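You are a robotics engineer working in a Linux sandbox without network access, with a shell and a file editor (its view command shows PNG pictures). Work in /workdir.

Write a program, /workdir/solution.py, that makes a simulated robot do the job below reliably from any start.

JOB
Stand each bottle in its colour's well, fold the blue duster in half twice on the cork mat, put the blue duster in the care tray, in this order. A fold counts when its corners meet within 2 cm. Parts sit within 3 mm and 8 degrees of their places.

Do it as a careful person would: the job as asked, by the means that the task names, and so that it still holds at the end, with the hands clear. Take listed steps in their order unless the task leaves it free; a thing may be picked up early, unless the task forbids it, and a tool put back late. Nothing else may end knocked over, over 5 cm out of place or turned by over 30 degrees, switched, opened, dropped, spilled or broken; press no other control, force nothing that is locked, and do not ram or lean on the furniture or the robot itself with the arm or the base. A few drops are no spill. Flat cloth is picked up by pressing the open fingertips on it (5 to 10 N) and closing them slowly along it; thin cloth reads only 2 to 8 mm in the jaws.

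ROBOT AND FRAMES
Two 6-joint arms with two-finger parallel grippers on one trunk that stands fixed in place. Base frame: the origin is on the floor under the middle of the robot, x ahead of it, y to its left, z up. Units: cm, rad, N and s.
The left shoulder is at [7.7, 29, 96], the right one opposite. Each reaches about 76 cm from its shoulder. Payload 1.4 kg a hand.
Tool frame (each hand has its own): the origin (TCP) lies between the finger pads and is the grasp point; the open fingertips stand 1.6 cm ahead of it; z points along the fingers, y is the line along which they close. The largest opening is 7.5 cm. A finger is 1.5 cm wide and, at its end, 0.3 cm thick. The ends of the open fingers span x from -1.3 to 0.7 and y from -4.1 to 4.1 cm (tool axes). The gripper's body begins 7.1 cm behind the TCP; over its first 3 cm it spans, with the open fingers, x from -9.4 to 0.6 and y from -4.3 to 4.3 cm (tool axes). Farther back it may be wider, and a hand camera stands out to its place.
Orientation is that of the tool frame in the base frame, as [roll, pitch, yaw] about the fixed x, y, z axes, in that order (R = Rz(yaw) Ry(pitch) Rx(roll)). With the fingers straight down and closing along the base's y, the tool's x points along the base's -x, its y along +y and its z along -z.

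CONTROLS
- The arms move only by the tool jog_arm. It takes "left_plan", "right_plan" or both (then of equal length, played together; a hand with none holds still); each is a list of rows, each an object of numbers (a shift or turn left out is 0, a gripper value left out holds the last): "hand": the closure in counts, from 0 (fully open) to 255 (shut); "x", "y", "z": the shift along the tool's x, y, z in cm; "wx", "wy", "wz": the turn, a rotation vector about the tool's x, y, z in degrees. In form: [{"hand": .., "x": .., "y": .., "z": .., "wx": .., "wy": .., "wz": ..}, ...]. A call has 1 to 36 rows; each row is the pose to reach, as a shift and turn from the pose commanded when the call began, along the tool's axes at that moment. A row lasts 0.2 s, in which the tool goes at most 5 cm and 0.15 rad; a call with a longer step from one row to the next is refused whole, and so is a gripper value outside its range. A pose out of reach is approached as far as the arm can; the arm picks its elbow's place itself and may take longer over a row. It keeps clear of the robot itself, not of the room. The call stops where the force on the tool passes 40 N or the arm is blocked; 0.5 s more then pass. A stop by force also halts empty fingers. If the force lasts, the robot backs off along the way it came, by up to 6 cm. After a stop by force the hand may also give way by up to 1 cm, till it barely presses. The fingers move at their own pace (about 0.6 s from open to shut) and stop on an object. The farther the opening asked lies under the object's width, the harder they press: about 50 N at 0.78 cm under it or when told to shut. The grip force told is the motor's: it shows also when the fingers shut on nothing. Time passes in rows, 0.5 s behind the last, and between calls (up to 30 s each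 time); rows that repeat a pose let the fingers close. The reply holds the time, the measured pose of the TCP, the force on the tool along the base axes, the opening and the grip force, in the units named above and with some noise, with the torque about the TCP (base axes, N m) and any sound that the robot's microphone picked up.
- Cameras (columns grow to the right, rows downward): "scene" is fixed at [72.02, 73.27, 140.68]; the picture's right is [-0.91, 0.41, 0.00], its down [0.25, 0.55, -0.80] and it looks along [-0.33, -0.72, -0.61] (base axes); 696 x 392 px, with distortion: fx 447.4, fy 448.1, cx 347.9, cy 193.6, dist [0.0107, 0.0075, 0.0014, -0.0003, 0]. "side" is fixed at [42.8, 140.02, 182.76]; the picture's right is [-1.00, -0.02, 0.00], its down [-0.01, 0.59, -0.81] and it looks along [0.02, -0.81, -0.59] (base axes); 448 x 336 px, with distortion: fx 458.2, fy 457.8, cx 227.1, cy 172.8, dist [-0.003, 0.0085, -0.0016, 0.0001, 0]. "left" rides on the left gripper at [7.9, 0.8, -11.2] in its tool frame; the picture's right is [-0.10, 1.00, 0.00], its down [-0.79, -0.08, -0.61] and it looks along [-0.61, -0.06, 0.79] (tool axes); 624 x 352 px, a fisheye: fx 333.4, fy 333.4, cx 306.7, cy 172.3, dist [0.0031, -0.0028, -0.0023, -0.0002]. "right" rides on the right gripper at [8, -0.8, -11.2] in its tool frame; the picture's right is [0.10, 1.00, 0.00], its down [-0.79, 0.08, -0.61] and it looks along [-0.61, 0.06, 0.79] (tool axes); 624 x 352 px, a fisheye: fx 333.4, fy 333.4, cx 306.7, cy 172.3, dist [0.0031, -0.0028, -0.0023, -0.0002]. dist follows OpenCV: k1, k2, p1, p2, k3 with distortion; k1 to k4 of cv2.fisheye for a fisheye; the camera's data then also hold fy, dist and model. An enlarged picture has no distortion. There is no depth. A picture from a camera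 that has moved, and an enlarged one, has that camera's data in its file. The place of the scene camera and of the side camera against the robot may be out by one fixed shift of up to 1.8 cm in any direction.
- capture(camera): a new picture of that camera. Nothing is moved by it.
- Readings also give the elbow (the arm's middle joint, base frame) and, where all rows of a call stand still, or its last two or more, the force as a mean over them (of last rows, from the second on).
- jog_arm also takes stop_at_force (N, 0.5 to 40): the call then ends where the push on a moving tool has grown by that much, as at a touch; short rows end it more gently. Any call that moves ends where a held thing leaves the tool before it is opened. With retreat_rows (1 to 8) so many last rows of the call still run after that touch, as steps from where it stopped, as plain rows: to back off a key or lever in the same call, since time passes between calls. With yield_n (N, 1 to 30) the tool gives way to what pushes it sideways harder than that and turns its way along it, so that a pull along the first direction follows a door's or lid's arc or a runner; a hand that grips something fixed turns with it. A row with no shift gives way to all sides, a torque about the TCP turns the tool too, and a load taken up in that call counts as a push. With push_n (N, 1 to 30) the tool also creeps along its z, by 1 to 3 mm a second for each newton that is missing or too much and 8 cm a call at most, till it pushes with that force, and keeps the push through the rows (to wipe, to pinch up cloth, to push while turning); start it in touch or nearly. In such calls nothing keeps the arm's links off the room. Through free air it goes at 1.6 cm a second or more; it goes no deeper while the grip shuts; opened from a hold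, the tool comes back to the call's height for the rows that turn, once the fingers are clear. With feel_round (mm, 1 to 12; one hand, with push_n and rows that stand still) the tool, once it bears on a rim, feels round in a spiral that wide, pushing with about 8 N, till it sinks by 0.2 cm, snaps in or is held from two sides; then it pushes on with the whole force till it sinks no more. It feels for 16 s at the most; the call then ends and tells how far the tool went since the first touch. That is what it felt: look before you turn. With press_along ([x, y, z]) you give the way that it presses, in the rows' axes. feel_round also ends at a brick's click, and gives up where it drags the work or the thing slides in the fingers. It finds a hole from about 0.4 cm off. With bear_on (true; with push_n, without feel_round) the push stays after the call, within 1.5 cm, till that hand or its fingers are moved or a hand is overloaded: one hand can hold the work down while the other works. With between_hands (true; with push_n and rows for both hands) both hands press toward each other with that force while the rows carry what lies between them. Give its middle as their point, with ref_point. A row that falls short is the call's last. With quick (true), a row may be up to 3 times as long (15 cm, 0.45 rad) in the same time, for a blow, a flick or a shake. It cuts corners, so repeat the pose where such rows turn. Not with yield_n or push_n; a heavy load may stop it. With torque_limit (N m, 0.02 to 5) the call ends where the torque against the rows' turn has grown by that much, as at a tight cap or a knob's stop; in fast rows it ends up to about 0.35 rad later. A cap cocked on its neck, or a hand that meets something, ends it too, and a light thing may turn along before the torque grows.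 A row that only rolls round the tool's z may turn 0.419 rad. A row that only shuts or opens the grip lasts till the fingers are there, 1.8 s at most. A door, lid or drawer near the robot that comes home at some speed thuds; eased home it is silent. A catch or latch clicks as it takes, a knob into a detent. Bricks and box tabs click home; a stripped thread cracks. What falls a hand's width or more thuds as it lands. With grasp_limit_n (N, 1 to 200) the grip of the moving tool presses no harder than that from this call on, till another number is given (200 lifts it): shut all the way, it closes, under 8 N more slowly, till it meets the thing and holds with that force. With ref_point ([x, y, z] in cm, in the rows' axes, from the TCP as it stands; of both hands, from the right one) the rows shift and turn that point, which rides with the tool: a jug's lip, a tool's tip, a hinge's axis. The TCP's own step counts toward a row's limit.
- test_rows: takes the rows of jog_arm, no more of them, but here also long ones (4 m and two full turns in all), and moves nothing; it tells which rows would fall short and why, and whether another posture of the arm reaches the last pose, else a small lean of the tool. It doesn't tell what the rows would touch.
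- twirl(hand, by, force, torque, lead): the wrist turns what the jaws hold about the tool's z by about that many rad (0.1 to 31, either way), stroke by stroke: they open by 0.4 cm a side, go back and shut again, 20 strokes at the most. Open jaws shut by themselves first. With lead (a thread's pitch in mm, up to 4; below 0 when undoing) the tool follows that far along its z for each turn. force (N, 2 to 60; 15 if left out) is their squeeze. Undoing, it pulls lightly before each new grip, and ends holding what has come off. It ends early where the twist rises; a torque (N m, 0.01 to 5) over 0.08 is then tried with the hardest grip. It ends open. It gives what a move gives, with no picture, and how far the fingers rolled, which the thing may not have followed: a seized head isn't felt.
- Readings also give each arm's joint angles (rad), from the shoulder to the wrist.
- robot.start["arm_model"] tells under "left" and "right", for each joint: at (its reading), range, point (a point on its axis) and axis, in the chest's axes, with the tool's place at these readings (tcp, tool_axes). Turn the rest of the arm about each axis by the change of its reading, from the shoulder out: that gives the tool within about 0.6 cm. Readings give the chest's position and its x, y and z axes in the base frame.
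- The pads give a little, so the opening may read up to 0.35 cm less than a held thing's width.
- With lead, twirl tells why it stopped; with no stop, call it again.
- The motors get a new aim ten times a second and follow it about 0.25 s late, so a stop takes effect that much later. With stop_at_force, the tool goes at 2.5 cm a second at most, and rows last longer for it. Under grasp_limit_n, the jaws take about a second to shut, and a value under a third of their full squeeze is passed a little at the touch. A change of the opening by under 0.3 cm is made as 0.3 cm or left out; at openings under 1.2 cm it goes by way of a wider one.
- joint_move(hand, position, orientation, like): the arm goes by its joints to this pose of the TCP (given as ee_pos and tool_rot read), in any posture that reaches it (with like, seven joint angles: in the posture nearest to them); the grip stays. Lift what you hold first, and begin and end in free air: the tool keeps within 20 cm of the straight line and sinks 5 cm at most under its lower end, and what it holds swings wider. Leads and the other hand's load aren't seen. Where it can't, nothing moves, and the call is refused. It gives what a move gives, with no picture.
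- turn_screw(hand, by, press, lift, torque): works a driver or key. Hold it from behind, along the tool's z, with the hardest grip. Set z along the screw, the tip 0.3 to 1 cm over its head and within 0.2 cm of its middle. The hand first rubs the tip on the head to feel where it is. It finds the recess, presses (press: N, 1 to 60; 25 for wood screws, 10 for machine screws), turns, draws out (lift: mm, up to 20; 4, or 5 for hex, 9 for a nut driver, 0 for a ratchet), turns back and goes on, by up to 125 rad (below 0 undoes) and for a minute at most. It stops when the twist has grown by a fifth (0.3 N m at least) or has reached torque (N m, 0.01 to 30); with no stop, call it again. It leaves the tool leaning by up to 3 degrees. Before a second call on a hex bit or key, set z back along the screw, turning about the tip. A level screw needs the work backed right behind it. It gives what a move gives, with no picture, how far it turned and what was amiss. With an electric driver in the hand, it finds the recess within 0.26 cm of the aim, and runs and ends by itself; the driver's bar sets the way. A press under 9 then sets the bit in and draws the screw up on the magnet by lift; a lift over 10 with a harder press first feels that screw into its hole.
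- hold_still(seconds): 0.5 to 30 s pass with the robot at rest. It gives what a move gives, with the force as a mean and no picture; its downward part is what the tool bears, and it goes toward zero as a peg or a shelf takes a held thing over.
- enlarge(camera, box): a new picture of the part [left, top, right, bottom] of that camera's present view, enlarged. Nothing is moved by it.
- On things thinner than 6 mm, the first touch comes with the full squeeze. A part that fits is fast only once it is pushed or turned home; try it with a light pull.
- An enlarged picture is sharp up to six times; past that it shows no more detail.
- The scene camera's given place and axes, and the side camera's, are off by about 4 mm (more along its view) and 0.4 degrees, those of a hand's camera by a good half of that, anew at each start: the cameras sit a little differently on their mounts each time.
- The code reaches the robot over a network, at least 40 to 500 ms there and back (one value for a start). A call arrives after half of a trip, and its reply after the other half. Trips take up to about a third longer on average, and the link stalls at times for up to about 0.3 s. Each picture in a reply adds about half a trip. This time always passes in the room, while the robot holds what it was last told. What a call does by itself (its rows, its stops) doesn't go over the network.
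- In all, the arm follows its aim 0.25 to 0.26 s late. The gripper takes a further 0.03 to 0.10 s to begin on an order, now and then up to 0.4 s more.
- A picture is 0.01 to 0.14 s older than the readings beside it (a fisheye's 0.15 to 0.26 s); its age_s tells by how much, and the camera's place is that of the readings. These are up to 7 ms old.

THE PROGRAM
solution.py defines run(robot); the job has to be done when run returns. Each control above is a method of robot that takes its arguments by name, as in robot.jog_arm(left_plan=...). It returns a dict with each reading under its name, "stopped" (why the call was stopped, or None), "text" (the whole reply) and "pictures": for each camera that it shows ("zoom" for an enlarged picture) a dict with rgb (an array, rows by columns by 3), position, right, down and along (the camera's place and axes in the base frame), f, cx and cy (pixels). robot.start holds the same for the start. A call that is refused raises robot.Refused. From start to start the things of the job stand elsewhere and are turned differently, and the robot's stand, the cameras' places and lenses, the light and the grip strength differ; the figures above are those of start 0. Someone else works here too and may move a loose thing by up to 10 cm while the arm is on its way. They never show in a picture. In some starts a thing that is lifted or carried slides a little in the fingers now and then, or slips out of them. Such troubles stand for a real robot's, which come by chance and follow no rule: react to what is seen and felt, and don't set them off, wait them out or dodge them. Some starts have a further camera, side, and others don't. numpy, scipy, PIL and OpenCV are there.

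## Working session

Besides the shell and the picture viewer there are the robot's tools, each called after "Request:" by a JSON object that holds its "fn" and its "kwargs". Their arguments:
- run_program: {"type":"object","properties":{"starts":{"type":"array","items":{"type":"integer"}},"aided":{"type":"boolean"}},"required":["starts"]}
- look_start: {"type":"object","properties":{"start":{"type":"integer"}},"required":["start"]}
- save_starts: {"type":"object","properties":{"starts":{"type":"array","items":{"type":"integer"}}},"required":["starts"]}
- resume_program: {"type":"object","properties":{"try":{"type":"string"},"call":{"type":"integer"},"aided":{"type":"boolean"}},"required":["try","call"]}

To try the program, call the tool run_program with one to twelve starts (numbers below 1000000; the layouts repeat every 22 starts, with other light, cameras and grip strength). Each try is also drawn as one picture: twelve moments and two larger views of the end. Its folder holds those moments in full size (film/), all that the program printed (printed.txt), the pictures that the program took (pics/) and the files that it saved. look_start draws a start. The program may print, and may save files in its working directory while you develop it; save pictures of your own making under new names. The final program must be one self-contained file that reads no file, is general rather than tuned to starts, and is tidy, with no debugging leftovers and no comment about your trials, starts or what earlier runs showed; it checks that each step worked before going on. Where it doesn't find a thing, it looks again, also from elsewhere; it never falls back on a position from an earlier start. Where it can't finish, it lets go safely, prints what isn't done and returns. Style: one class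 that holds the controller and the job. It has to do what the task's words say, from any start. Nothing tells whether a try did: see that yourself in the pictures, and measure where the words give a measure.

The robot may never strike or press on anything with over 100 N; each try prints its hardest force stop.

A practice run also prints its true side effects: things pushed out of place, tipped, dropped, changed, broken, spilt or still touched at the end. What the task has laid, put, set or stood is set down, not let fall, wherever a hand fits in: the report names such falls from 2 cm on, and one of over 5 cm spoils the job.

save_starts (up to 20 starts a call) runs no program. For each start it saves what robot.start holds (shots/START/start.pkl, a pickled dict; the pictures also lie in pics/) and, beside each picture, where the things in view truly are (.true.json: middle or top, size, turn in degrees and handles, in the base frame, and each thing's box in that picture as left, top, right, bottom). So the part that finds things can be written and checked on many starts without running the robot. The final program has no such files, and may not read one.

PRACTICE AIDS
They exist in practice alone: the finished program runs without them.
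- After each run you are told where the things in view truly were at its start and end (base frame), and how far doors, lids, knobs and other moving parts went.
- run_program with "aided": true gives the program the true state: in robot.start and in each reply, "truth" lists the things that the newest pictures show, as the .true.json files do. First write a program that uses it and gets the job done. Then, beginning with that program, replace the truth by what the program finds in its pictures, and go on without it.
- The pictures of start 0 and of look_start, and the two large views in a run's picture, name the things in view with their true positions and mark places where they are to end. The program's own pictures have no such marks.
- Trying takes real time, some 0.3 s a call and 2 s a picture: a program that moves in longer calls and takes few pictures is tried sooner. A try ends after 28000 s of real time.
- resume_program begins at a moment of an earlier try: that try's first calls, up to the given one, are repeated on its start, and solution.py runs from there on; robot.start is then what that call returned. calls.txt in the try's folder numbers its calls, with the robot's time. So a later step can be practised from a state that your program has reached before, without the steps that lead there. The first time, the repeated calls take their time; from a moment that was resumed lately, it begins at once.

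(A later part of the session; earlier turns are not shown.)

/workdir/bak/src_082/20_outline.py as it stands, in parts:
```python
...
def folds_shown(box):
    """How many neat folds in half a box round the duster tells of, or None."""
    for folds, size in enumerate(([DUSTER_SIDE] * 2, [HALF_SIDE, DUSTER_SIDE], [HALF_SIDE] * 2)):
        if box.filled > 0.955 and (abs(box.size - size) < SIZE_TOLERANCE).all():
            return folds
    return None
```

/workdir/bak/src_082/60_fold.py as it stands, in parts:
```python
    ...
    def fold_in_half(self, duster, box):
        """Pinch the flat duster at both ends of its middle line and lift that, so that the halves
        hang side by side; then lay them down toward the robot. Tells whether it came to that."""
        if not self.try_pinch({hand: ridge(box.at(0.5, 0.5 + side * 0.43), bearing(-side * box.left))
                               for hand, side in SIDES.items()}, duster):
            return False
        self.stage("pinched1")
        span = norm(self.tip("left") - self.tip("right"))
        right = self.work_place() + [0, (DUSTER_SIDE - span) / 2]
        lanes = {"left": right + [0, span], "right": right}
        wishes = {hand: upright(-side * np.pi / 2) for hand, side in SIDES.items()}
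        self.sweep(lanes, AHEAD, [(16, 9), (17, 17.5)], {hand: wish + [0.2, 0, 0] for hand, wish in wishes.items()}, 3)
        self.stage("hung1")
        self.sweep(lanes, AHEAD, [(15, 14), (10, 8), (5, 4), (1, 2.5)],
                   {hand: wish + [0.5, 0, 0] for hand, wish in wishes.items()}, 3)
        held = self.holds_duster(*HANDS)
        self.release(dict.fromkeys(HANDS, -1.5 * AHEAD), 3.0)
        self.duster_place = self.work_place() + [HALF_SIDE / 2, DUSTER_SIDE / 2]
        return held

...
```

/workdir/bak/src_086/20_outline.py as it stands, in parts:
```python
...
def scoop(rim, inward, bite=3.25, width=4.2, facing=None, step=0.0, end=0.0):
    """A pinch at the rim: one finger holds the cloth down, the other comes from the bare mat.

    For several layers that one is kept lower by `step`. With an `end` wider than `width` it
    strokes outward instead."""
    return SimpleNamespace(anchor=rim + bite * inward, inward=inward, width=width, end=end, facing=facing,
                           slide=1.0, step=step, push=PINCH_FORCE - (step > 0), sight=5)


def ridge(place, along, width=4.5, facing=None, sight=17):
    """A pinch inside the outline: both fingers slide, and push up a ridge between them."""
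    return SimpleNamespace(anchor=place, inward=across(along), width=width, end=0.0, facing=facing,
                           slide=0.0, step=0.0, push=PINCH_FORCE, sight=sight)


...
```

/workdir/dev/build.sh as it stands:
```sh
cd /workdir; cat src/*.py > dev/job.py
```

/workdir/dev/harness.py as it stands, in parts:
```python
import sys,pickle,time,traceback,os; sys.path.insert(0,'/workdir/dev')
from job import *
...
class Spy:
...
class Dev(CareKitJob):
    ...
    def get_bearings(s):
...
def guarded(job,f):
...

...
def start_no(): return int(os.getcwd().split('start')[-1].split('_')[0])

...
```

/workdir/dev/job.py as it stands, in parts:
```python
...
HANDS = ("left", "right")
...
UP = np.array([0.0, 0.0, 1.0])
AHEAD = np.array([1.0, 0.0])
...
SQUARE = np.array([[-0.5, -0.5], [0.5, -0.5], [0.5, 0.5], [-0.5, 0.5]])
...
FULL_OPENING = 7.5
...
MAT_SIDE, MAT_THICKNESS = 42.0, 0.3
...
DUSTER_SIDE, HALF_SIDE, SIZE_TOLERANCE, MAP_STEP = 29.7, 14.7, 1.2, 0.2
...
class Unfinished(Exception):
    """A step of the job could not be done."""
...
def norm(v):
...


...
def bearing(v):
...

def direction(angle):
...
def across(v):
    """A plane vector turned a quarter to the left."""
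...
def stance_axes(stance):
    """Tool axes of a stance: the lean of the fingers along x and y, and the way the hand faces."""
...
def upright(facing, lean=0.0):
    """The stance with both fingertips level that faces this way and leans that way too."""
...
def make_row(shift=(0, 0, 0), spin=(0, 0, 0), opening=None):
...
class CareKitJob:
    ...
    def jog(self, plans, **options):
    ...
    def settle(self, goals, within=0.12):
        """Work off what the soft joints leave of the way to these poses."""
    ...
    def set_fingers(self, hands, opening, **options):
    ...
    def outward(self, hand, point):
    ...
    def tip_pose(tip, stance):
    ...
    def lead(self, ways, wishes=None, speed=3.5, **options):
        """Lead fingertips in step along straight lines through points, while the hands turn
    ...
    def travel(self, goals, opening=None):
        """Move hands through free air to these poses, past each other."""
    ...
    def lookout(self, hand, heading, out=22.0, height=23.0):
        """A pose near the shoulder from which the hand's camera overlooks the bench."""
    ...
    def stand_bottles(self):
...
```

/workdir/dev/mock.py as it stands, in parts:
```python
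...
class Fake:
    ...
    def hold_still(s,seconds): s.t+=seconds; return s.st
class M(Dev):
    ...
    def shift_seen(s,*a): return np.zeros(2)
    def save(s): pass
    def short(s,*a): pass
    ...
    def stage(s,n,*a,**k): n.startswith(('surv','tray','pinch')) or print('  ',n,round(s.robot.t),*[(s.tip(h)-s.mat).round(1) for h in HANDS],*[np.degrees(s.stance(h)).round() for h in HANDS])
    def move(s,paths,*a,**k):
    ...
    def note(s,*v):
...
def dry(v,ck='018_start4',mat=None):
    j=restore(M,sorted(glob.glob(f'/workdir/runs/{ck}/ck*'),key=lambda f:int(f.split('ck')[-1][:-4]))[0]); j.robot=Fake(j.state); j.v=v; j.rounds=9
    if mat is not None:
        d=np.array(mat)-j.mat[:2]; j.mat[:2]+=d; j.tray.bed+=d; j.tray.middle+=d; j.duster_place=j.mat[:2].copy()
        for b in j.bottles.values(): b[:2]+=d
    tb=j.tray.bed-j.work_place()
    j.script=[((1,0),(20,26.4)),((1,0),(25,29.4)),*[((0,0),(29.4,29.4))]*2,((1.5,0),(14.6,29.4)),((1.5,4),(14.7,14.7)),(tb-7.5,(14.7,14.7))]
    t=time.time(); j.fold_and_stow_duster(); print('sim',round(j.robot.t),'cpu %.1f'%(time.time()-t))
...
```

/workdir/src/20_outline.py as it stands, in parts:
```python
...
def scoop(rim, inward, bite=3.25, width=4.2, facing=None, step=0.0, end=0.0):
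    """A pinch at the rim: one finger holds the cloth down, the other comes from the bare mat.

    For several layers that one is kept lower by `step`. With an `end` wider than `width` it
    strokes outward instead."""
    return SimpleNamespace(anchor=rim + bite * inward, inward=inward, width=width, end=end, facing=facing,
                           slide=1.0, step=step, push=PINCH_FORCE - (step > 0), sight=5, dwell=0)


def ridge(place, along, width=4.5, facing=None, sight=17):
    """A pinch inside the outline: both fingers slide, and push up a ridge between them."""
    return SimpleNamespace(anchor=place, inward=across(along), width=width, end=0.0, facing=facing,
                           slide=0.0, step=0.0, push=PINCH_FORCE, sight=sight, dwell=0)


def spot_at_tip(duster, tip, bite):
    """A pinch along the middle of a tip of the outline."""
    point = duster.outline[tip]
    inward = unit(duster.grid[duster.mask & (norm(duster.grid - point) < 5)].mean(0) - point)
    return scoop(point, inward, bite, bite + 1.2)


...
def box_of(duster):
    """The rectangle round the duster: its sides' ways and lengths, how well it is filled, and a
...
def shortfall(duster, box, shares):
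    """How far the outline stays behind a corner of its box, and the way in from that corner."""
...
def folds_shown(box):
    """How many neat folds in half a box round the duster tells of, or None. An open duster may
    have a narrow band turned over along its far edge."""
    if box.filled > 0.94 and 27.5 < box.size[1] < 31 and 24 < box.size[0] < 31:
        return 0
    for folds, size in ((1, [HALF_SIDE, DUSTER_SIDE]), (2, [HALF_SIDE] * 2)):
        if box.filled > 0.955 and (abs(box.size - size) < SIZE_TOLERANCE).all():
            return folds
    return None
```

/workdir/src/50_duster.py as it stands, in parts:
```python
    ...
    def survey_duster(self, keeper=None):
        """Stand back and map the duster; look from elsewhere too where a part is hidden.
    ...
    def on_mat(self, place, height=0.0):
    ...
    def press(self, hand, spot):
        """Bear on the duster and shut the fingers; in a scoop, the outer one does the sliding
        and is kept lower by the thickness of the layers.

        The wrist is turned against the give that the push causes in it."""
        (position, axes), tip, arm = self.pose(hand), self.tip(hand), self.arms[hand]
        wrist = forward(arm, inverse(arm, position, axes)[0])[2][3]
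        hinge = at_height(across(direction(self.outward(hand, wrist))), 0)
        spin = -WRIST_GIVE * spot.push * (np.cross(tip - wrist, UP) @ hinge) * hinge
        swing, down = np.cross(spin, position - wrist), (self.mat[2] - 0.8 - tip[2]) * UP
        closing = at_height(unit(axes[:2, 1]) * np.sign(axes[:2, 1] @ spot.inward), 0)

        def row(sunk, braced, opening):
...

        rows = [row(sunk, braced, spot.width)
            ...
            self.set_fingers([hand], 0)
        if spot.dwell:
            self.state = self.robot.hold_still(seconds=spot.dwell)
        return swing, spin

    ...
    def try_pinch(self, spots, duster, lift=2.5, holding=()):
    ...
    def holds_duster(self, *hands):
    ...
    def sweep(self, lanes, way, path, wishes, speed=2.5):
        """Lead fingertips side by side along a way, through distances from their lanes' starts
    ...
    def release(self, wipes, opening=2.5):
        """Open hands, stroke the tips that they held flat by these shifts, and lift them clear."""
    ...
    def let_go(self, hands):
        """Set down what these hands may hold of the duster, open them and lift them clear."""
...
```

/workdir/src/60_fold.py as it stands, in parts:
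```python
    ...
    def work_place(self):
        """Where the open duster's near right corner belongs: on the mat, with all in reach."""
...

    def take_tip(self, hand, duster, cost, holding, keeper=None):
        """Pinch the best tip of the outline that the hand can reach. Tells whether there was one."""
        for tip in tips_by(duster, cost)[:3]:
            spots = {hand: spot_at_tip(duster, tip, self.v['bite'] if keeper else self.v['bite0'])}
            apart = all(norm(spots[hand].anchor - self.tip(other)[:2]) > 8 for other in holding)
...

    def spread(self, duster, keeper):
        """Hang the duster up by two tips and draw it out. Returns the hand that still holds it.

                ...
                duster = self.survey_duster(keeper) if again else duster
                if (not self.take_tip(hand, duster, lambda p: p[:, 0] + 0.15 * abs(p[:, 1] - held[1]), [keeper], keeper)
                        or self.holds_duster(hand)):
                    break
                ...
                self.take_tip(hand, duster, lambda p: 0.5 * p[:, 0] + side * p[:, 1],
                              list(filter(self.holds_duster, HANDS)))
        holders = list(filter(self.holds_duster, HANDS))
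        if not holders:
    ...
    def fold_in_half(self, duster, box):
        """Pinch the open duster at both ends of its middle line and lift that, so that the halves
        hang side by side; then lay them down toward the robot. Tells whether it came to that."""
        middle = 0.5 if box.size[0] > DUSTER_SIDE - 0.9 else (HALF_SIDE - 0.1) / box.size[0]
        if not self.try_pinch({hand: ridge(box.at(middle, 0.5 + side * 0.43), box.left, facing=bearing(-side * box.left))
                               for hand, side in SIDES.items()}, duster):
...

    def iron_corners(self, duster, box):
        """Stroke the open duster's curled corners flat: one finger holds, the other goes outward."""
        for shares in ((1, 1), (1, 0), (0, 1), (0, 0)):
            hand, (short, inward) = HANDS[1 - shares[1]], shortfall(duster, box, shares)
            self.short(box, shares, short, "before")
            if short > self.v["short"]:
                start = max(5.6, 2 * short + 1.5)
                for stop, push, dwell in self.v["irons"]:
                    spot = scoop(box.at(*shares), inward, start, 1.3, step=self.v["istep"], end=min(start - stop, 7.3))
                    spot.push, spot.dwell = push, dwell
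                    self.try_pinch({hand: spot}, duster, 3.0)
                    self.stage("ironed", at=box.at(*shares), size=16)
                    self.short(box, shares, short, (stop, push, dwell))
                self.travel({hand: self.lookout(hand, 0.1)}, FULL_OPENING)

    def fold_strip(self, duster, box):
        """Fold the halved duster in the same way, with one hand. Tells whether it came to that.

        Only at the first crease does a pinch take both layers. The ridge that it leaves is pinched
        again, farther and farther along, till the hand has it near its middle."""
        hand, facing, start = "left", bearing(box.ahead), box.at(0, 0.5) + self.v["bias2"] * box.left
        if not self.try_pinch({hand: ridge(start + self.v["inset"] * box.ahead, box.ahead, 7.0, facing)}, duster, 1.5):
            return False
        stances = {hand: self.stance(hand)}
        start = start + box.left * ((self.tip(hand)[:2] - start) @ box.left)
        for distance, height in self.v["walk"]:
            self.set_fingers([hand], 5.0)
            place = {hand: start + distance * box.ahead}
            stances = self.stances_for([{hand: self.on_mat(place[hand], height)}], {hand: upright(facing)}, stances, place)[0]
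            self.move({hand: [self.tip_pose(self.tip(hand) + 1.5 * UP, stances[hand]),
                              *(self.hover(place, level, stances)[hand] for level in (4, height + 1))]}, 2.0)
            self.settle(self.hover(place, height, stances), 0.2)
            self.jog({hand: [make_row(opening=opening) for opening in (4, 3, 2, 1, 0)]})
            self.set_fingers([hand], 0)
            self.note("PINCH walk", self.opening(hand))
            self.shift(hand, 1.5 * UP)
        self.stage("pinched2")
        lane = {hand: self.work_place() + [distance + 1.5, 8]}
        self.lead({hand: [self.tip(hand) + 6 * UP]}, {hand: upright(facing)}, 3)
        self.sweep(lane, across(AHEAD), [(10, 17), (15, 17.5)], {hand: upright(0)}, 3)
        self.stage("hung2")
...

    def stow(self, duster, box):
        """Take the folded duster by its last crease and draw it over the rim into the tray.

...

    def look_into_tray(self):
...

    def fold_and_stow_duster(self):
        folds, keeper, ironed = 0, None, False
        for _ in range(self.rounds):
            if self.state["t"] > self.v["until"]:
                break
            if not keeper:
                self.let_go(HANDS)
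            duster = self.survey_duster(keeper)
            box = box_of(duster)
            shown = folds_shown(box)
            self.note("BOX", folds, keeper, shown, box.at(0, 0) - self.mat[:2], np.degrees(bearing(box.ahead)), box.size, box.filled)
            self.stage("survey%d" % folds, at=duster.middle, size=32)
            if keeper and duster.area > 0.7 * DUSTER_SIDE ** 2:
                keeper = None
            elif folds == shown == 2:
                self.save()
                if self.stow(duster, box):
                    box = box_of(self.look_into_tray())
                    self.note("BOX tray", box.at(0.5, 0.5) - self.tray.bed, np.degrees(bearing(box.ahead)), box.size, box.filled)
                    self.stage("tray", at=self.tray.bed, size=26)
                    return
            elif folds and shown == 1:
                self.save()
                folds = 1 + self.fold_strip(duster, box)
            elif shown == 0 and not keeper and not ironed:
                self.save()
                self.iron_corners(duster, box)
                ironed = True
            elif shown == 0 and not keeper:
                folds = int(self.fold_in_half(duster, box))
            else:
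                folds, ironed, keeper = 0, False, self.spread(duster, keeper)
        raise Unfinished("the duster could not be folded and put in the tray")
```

```bash
cd /workdir; rm -rf bak/src_087; cp -r src bak/src_087; python3 - <<'EOF'
import re
p='src/60_fold.py'; s=open(p).read()
a=s.index('    def iron_corners'); b=s.index('    def stow(')
new='''    def iron_corners(self, duster, box):
        """Stroke the open duster's curled corners flat: one finger holds, the other goes outward."""
        for shares in ((1, 1), (1, 0), (0, 1), (0, 0)):
            hand, (short, inward) = HANDS[1 - shares[1]], shortfall(duster, box, shares)
            self.short(box, shares, short, "before")
            if short > self.v["short"]:
                start = max(5.6, 2 * short + 1.5)
                spot = scoop(box.at(*shares), inward, start, 1.3, step=-0.1, end=min(start - self.v["stop"], 7.3))
                self.try_pinch({hand: spot}, duster, 3.0)
                self.stage("ironed", at=box.at(*shares), size=16)
                self.short(box, shares, short, "after")
                self.travel({hand: self.lookout(hand, 0.1)}, FULL_OPENING)

    def take_end(self, duster, box):
        """Take the halved duster's left end between the left fingers, and tell whether they hold it.

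        The right hand lifts the crease, so that one finger passes under both layers from there."""
        v = self.v
        stance = np.r_[-v["lean"] * box.left, bearing(box.ahead)]
        axes, corner = stance_axes(stance), box.at(0, 1)

        def lower_finger_at(ahead, left, height):
            tip = self.on_mat(corner + ahead * box.ahead + left * box.left, height)
            return self.tip_pose(tip - axes[:, 1] * FULL_OPENING / 2, stance)

        self.travel({"left": lower_finger_at(-3, 3, 5)}, FULL_OPENING)
        shift = self.shift_seen("left", duster, box.at(0.5, 1), 10)
        spot = scoop(corner - v["from_end"] * box.left, box.ahead, v["bite2"], 3.6, bearing(box.left), step=0.2)
        if shift is None or not self.try_pinch({"right": spot}, duster, 1.5):
            return False
        corner, held = corner + shift, self.tip("right")[:2]
        self.sweep({"right": held}, -box.ahead, [(0, v["lift"])],
                   {"right": self.stance("right") + np.r_[v["lift_lean"] * box.left, 0]})
        self.stage("lifted2", at=box.at(0.5, 0.85), size=20)
        self.move({"left": [lower_finger_at(-3, -v["depth"], v["skim"] + 1)]}, 2.5)
        self.settle({"left": lower_finger_at(-2, -v["depth"], v["skim"])}, 0.2)
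        self.move({"left": [lower_finger_at(box.size[0] / 2, -v["depth"], v["skim"])]}, 1.5)
        self.stage("under2", at=box.at(0.5, 0.85), size=20)
        self.sweep({"right": held}, -box.ahead, [(0, 1.8)], {"right": self.stance("right")})
        self.jog({"left": [make_row((np.array([0, FULL_OPENING / 2, 0]) + v["rise"] * UP @ axes) * part,
                                    opening=FULL_OPENING * (1 - part)) for part in np.arange(1, 9) / 8]})
        self.set_fingers(["left"], 0)
        self.note("PINCH end", self.opening("left"))
        self.release({"right": -1.0 * box.ahead}, 3.0)
        self.stage("taken2", at=box.at(0.5, 0.85), size=20)
        return self.holds_duster("left")

    def fold_strip(self, duster, box):
        """Turn the halved duster's left half over onto its right half, as a page is turned.
        Tells whether it came to that."""
        v, length = self.v, DUSTER_SIDE - 0.2
        if not self.take_end(duster, box):
            return False
        drawn = max(min(12, self.mat[1] + MAT_SIDE / 2 - HALF_SIDE - 4) - box.at(0.5, 0)[1], 3)
        self.sweep({"left": self.tip("left")[:2]}, box.left, [(drawn, 1.6)], {"left": self.stance("left")})
        self.duster_place = duster.middle + drawn * box.left
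        box = box_of(self.survey_duster("left"))
        self.stage("drawn2", at=self.duster_place, size=34)
        held = self.tip("left")[:2]
        radius = (held - box.at(0.5, 0)) @ box.left - length / 2
        self.note("PAGE", box.at(0.5, 0) - self.mat[:2], np.degrees(bearing(box.ahead)), box.size, radius, (held - box.at(0.5, 0)) @ box.ahead)
        lane, facing = {"left": held - radius * box.left}, bearing(box.ahead)
        self.sweep(lane, box.left, [(0.8 * radius, 0.45 * radius), (0.4 * radius, 0.8 * radius), (0, 0.88 * radius)],
                   {"left": np.r_[0.25 * box.left, facing]})
        self.stage("top2", at=box.at(0.5, 0.25), size=28)
        wishes = {"left": np.r_[v["end_lean"] * box.left, facing]}
        self.sweep(lane, -box.left, [(0.4 * radius, 0.75 * radius), (0.78 * radius, 0.45 * radius),
                                     (radius + v["beyond"], v["end_height"])], wishes)
        self.stage("down2", at=box.at(0.5, 0.25), size=22)
        held = self.holds_duster("left")
        self.release({"left": -3.5 * box.left}, 3.0)
        self.duster_place = box.at(0.5, 0) + HALF_SIDE / 2 * box.left
        return held

    def turn_over(self, duster, box):
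        """Lift the folded duster by its last crease and lay it down with that toward the tray.
        Tells whether it came to that."""
        spot = scoop(box.at(self.v["part2"], 1), -box.left, self.v["bite3"], 3.6, bearing(box.ahead), step=0.3)
        if not self.try_pinch({"left": spot}, duster, 1.5):
            return False
        self.stage("pinched_turn", at=duster.middle, size=22)
        if self.v["turn"] == "flip":
            place = self.work_place() + [HALF_SIDE / 2 + 1, 6]
            self.sweep({"left": spot.anchor}, -box.left, [(1, 6), (4, 12), (7, 17)], {"left": upright(0)}, 3)
            self.sweep({"left": place}, across(AHEAD), [(15, 17)], {"left": upright(0)}, 3)
            self.stage("hung_turn", at=place + [0, 15], size=34)
            self.sweep({"left": place}, across(AHEAD), [(13.5, 14), (8.5, 8), (3.5, 4), (0, 2.8)], {"left": np.array([0, 0.3, 0])}, 3)
            way = -across(AHEAD)
        else:
            pivot = spot.anchor - 9 * box.left
            self.lead({"left": [self.on_mat(pivot + 9.5 * direction(bearing(box.left) - angle), 7) for angle in (0, 0.6, 1.2, 1.8, 2.4)]},
                      {"left": upright(-2.2)}, 2.5)
            way = direction(-1.9)
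            self.stage("hung_turn", at=pivot, size=34)
            place = self.tip("left")[:2] + 9 * way
            self.sweep({"left": place}, way, [(-4, 4.5), (0, 2.8)], {"left": upright(-2.2)})
        held = self.holds_duster("left")
        self.release({"left": 1.5 * way}, 3.0)
        self.duster_place = place - 6 * way
        return held

'''
s=s[:a]+new+s[b:]
a=s.index('    def fold_and_stow_duster')
s=s[:a]+'''    def fold_and_stow_duster(self):
        folds, keeper, ironed, turned = 0, None, False, False
        for _ in range(self.rounds):
            if self.state["t"] > self.v["until"] + 120 * folds:
                break
            if not keeper:
                self.let_go(HANDS)
            duster = self.survey_duster(keeper)
            box = box_of(duster)
            shown = folds_shown(box)
            self.note("BOX", folds, keeper, shown, box.at(0, 0) - self.mat[:2], np.degrees(bearing(box.ahead)), box.size, box.filled)
            self.stage("survey%d" % folds, at=duster.middle, size=32)
            if keeper and duster.area > 0.7 * DUSTER_SIDE ** 2:
                keeper = None
            elif folds == 2 and box.size.max() < 19 and not turned:
                self.save()
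                turned = self.turn_over(duster, box)
            elif folds == 2 and box.size.max() < 19:
                if self.stow(duster, box):
                    box = box_of(self.look_into_tray())
                    self.note("BOX tray", box.at(0.5, 0.5) - self.tray.bed, np.degrees(bearing(box.ahead)), box.size, box.filled)
                    self.stage("tray", at=self.tray.bed, size=26)
                    return
            elif folds and shown == 1:
                self.save()
                folds = 1 + self.fold_strip(duster, box)
            elif shown == 0 and not keeper and not ironed and max(shortfall(duster, box, c)[0] for c in SQUARE + 0.5) > self.v["short"]:
                self.iron_corners(duster, box)
                ironed = True
            elif shown == 0 and not keeper:
                self.save()
                folds = int(self.fold_in_half(duster, box))
            else:
                folds, ironed, turned, keeper = 0, False, False, self.spread(duster, keeper)
        raise Unfinished("the duster could not be folded and put in the tray")
'''
s=s.replace('''    def take_tip(self, hand, duster, cost, holding, keeper=None):''','''    def take_tip(self, hand, duster, cost, holding, bite):''')
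s=s.replace("spot_at_tip(duster, tip, self.v['bite'] if keeper else self.v['bite0'])","spot_at_tip(duster, tip, bite)")
s=s.replace("[keeper], keeper)\n","[keeper], self.v['bite'] + 0.6 * again)\n")
s=s.replace("list(filter(self.holds_duster, HANDS)))\n        holders","list(filter(self.holds_duster, HANDS)), self.v['bite0'])\n        holders")
open(p,'w').write(s)
p='src/20_outline.py'; s=open(p).read()
s=s.replace('''tells of, or None. An open duster may
    have a narrow band turned over along its far edge."""
    if box.filled > 0.94 and 27.5 < box.size[1] < 31 and 24 < box.size[0] < 31:
        return 0
    for folds, size in ((1,''','''tells of, or None."""
    for folds, size in ((0, [DUSTER_SIDE - 0.2] * 2), (1,''').replace(", sight=5, dwell=0)",", sight=5)").replace("sight=sight, dwell=0)","sight=sight)")
open(p,'w').write(s)
p='src/50_duster.py'; s=open(p).read()
s=s.replace('''        if spot.dwell:
            self.state = self.robot.hold_still(seconds=spot.dwell)
''','')
open(p,'w').write(s)
p='src/60_fold.py'; s=open(p).read()
s=s.replace('''        middle = 0.5 if box.size[0] > DUSTER_SIDE - 0.9 else (HALF_SIDE - 0.1) / box.size[0]
''','').replace("box.at(middle, 0.5 + side * 0.43)","box.at(0.5, 0.5 + side * 0.43)")
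open(p,'w').write(s)
EOF
cat > dev/b.py <<'EOF'
import sys; sys.path.insert(0,'/workdir/dev')
from harness import *
BASE=dict(bite0=2.6,bite=2.2,short=.9,stop=-1.,lean=.9,from_end=10.5,bite2=1.5,lift=4.,lift_lean=.2,depth=2.5,skim=.7,rise=1.,end_lean=.75,beyond=.6,end_height=2.,
  part2=.5,turn='flip',part3=.55,bite3=1.5,end3=6.,wipe3=1.5,until=400)
ORDER=[110,111,112,113,114,115,116,117,118,119,120,131]
def variant(st):
    v=dict(BASE); i=ORDER.index(st)
    v.update([dict(),dict(lift=5.5,lift_lean=0.),dict(lift=3.,lift_lean=.3)][i%3])
    v.update(turn=['flip','drag'][i%2])
    return v
def run(robot):
    j=Dev(Spy(robot)); st=start_no(); j.rounds=18; j.v=variant(st); j.note('VARIANT',{k:x for k,x in j.v.items() if x!=BASE[k]})
    def f():
        j.get_bearings()
        try: j.stand_bottles()
        except Unfinished as e: j.note('BOTTLES',str(e)); return
        j.fold_and_stow_duster()
    guarded(j,f)
EOF
python3 - <<'EOF'
p='/workdir/dev/mock.py'; s=open(p).read()
s=s.replace("j.script=[((1,0),(20,26.4)),((1,0),(25,29.4)),*[((0,0),(29.4,29.4))]*2,((1.5,0),(14.6,29.4)),((1.5,4),(14.7,14.7)),(tb-7.5,(14.7,14.7))]",
"y0=max(min(12,j.mat[1]+21-14.7-4)-j.work_place()[1],3); j.script=[((0,0),(29.4,29.4)),((2,0),(14.4,29.4)),((2,y0),(14.4,29.4)),((2,y0),(14.4,14.7)),((1.5,4),(14.7,14.7)),(tb-7.5,(14.7,14.7))]")
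open(p,'w').write(s)
EOF
sh dev/build.sh; cd dev; python3 mock.py "[(58,22.5),(43,12.5),(58,7.5),(43,22.5)]" "dict()"; python3 mock.py "[(58,22.5),(43,12.5)]" "dict(turn='drag')" | grep -A8 -E "down2"
```

```text
MAT (58, 22.5)
       stances {left: [  0.   0. -90.], right: [ 2. 32. 86.]} 0.01 -90.00 90.00
   hung1 23 [-2.6  7.7 17.5] [ -2.6 -17.5  17.5] [ 11.  -0. -90.] [29. 14. 93.]
       stances {right: [ 2. 38. 87.]} 0.01 90.00
   lifted2 49 [-20.7  10.4   7.9] [-16.2  -0.8   4. ] [  0. -52.  -0.] [ 7. 49. 89.]
   under2 55 [-10.5   4.9   3.6] [-16.2  -0.8   4. ] [  0. -52.  -0.] [ 7. 49. 89.]
   taken2 62 [-10.4   7.2   1.7] [-17.4  -0.8   7.8] [  0. -52.  -0.] [ 7. 49. 89.]
   drawn2 67 [-10.4  16.4   1.6] [-25.5 -30.4  27.4] [  5. -48.  -0.] [11.  9. 40.]
   top2 70 [-10.4   4.2  10.8] [-25.5 -30.4  27.4] [-0. 14.  0.] [11.  9. 40.]
   down2 73 [-10.4  -8.7   2. ] [-25.5 -30.4  27.4] [11. 35.  1.] [11.  9. 40.]
       stances {left: [0. 0. 0.]} 0.00 0.00
   hung_turn 94 [-11.3   1.2  17. ] [-30.3 -50.3  21.1] [-0.  0. -0.] [0. 0. 6.]
       stances {right: [23.  1.  1.]} 0.01 0.00
   in3 120 [-29.   -1.1  27.4] [ -7.7 -49.5   2.4] [ 10.  -4. -21.] [-1. 29.  2.]
sim 125 cpu 1.7
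MAT (43, 12.5)
       stances {left: [  0.  -0. -90.], right: [ 0.  0. 90.]} 0.00 -90.00 90.00
   hung1 23 [ 8.   7.7 17.5] [  8.  -17.5  17.5] [ 10.  -0. -90.] [15.  2. 82.]
       stances {right: [-0. 11. 91.]} 0.03 90.00
   lifted2 49 [-10.   10.4   7.9] [-5.6 -0.8  4. ] [ -0. -52.  -0.] [ 5. 23. 92.]
     tight: margin 0.64 gap 1.8 ['dry', 'fold_and_stow_duster', 'fold_strip', 'take_end']
   under2 54 [0.2 4.9 3.6] [-5.6 -0.8  4. ] [  0. -52.   0.] [ 5. 23. 92.]
   taken2 61 [0.3 7.2 1.7] [-6.8 -0.8  7.8] [  0. -52.  -0.] [ 5. 23. 92.]
   drawn2 67 [ 0.3 26.4  1.6] [-15.7 -20.4  27.4] [  1. -51.  -0.] [ 7.  7. 46.]
   top2 70 [ 0.3 14.2 10.8] [-15.7 -20.4  27.4] [-0. 14. -0.] [ 7.  7. 46.]
   down2 73 [0.3 1.3 2. ] [-15.7 -20.4  27.4] [ 6. 38.  0.] [ 7.  7. 46.]
       stances {left: [0. 0. 0.]} 0.00 0.00
   hung_turn 93 [-0.6  1.2 17. ] [-15.3 -40.3  21.1] [-0.  0. -0.] [0. 0. 6.]
       stances {right: [0. 0. 0.]} 0.00 0.00
   in3 120 [-16.2   3.   27.4] [ -7.7 -49.5   2.4] [  8.  -6. -35.] [-1. 29.  2.]
sim 125 cpu 2.0
MAT (58, 7.5)
       stances {left: [ -0.   0. -90.], right: [ 0.  4. 90.]} 0.00 -90.00 90.00
   hung1 23 [-2.6  7.7 17.5] [ -2.6 -17.5  17.5] [ 15.  -0. -80.] [16.  3. 84.]
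       stances {right: [-0. 11. 91.]} 0.02 90.00
   lifted2 49 [-20.7  10.4   7.9] [-16.2  -0.8   4. ] [ -0. -52.   0.] [ 5. 23. 92.]
     tight: margin 0.65 gap 1.7 ['dry', 'fold_and_stow_duster', 'fold_strip', 'take_end']
   under2 54 [-10.5   4.9   3.6] [-16.2  -0.8   4. ] [  0. -52.   0.] [ 5. 23. 92.]
   taken2 61 [-10.4   7.2   1.7] [-17.4  -0.8   7.8] [  0. -52.  -0.] [ 5. 23. 92.]
   drawn2 67 [-10.4  29.2   1.6] [-28.1 -17.2  27.4] [  3. -50.  -0.] [ 8.  7. 40.]
   top2 70 [-10.4  17.   10.8] [-28.1 -17.2  27.4] [-0. 14.  0.] [ 8.  7. 40.]
   down2 73 [-10.4   4.1   2. ] [-28.1 -17.2  27.4] [13. 33.  2.] [ 8.  7. 40.]
       stances {left: [0. 0. 0.]} 0.00 0.00
   hung_turn 94 [-11.3   1.2  17. ] [-30.3 -35.3  21.1] [ 5. -3.  0.] [0. 0. 6.]
       stances {right: [0. 0. 0.]} 0.00 0.00
   in3 120 [-26.5   4.4  27.4] [ -7.7 -49.5   2.4] [  8.  -6. -35.] [ 5. 26.  3.]
sim 125 cpu 2.8
MAT (43, 22.5)
       stances {left: [  0.   0. -90.], right: [ 0. 19. 89.]} 0.01 -90.00 90.00
   hung1 23 [ 8.   7.7 17.5] [  8.  -17.5  17.5] [ 11.  -0. -90.] [24. 11. 92.]
       stances {right: [ 1. 31. 88.]} 0.01 90.00
   lifted2 49 [-10.   10.4   7.9] [-5.6 -0.8  4. ] [  0. -52.  -0.] [ 6. 42. 90.]
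   under2 55 [0.2 4.9 3.6] [-5.6 -0.8  4. ] [  0. -52.  -0.] [ 6. 42. 90.]
   taken2 62 [0.3 7.2 1.7] [-6.8 -0.8  7.8] [  0. -52.  -0.] [ 6. 42. 90.]
   drawn2 67 [ 0.3 16.4  1.6] [-14.  -30.4  27.4] [  1. -51.  -0.] [ 7.  7. 44.]
   top2 70 [ 0.3  4.2 10.8] [-14.  -30.4  27.4] [-0. 14. -0.] [ 7.  7. 44.]
   down2 73 [ 0.3 -8.7  2. ] [-14.  -30.4  27.4] [ 6. 38.  0.] [ 7.  7. 44.]
       stances {left: [0. 0. 0.]} 0.00 0.00
   hung_turn 94 [-0.6  1.2 17. ] [-15.3 -50.3  21.1] [-0.  0. -0.] [0. 0. 6.]
       stances {right: [14.  0.  0.]} 0.00 0.00
   in3 121 [-18.1  -0.4  27.4] [ -7.7 -49.5   2.4] [ 10.  -4. -23.] [-1. 29.  2.]
sim 126 cpu 1.7
   down2 73 [-10.4  -8.7   2. ] [-25.5 -30.4  27.4] [11. 35.  1.] [11.  9. 40.]
       stances {left: [0. 0. 0.]} 0.00 0.00
   hung_turn 94 [ -4.1 -13.4   7. ] [-30.3 -50.3  21.1] [   1.   -1. -126.] [0. 0. 6.]
       stances {right: [23.  1.  1.]} 0.01 0.00
   in3 122 [-21.8  -7.7  27.4] [ -7.7 -49.5   2.4] [ 12.  -6. -27.] [-1. 29.  2.]
sim 127 cpu 1.7
MAT (43, 12.5)
       stances {left: [  0.  -0. -90.], right: [ 0.  0. 90.]} 0.00 -90.00 90.00
   hung1 23 [ 8.   7.7 17.5] [  8.  -17.5  17.5] [ 10.  -0. -90.] [15.  2. 82.]
--
   down2 73 [0.3 1.3 2. ] [-15.7 -20.4  27.4] [ 6. 38.  0.] [ 7.  7. 46.]
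       stances {left: [0. 0. 0.]} 0.00 0.00
   hung_turn 94 [ 6.6 -3.4  7. ] [-15.3 -40.3  21.1] [  -0.   -0. -126.] [0. 0. 6.]
       stances {right: [0. 0. 0.]} 0.00 0.00
   in3 122 [-10.9   3.   27.4] [ -7.7 -49.5   2.4] [  9.  -5. -29.] [-1. 29.  2.]
sim 127 cpu 1.9
```

```bash
cd /workdir; python3 - <<'EOF'
p='src/60_fold.py'; s=open(p).read()
s=s.replace('''        self.sweep({"right": held}, -box.ahead, [(0, v["lift"])],
                   {"right": self.stance("right") + np.r_[v["lift_lean"] * box.left, 0]})
''','''        lean = max(norm(self.stance("right")[:2]) + v["lift_lean"], 0.55)
        self.sweep({"right": held}, -box.ahead, [(0, v["lift"])], {"right": upright(spot.facing, lean)})
''')
open(p,'w').write(s)
EOF
sh dev/build.sh; cd dev; python3 mock.py "[(43,12.5),(58,7.5),(48,7.5)]" "dict(lift_lean=0)" | grep -E "tight|MAT|sim"; cp b.py ../solution.py
```

```text
MAT (43, 12.5)
sim 125 cpu 2.0
MAT (58, 7.5)
sim 125 cpu 2.7
MAT (48, 7.5)
sim 126 cpu 1.7
```

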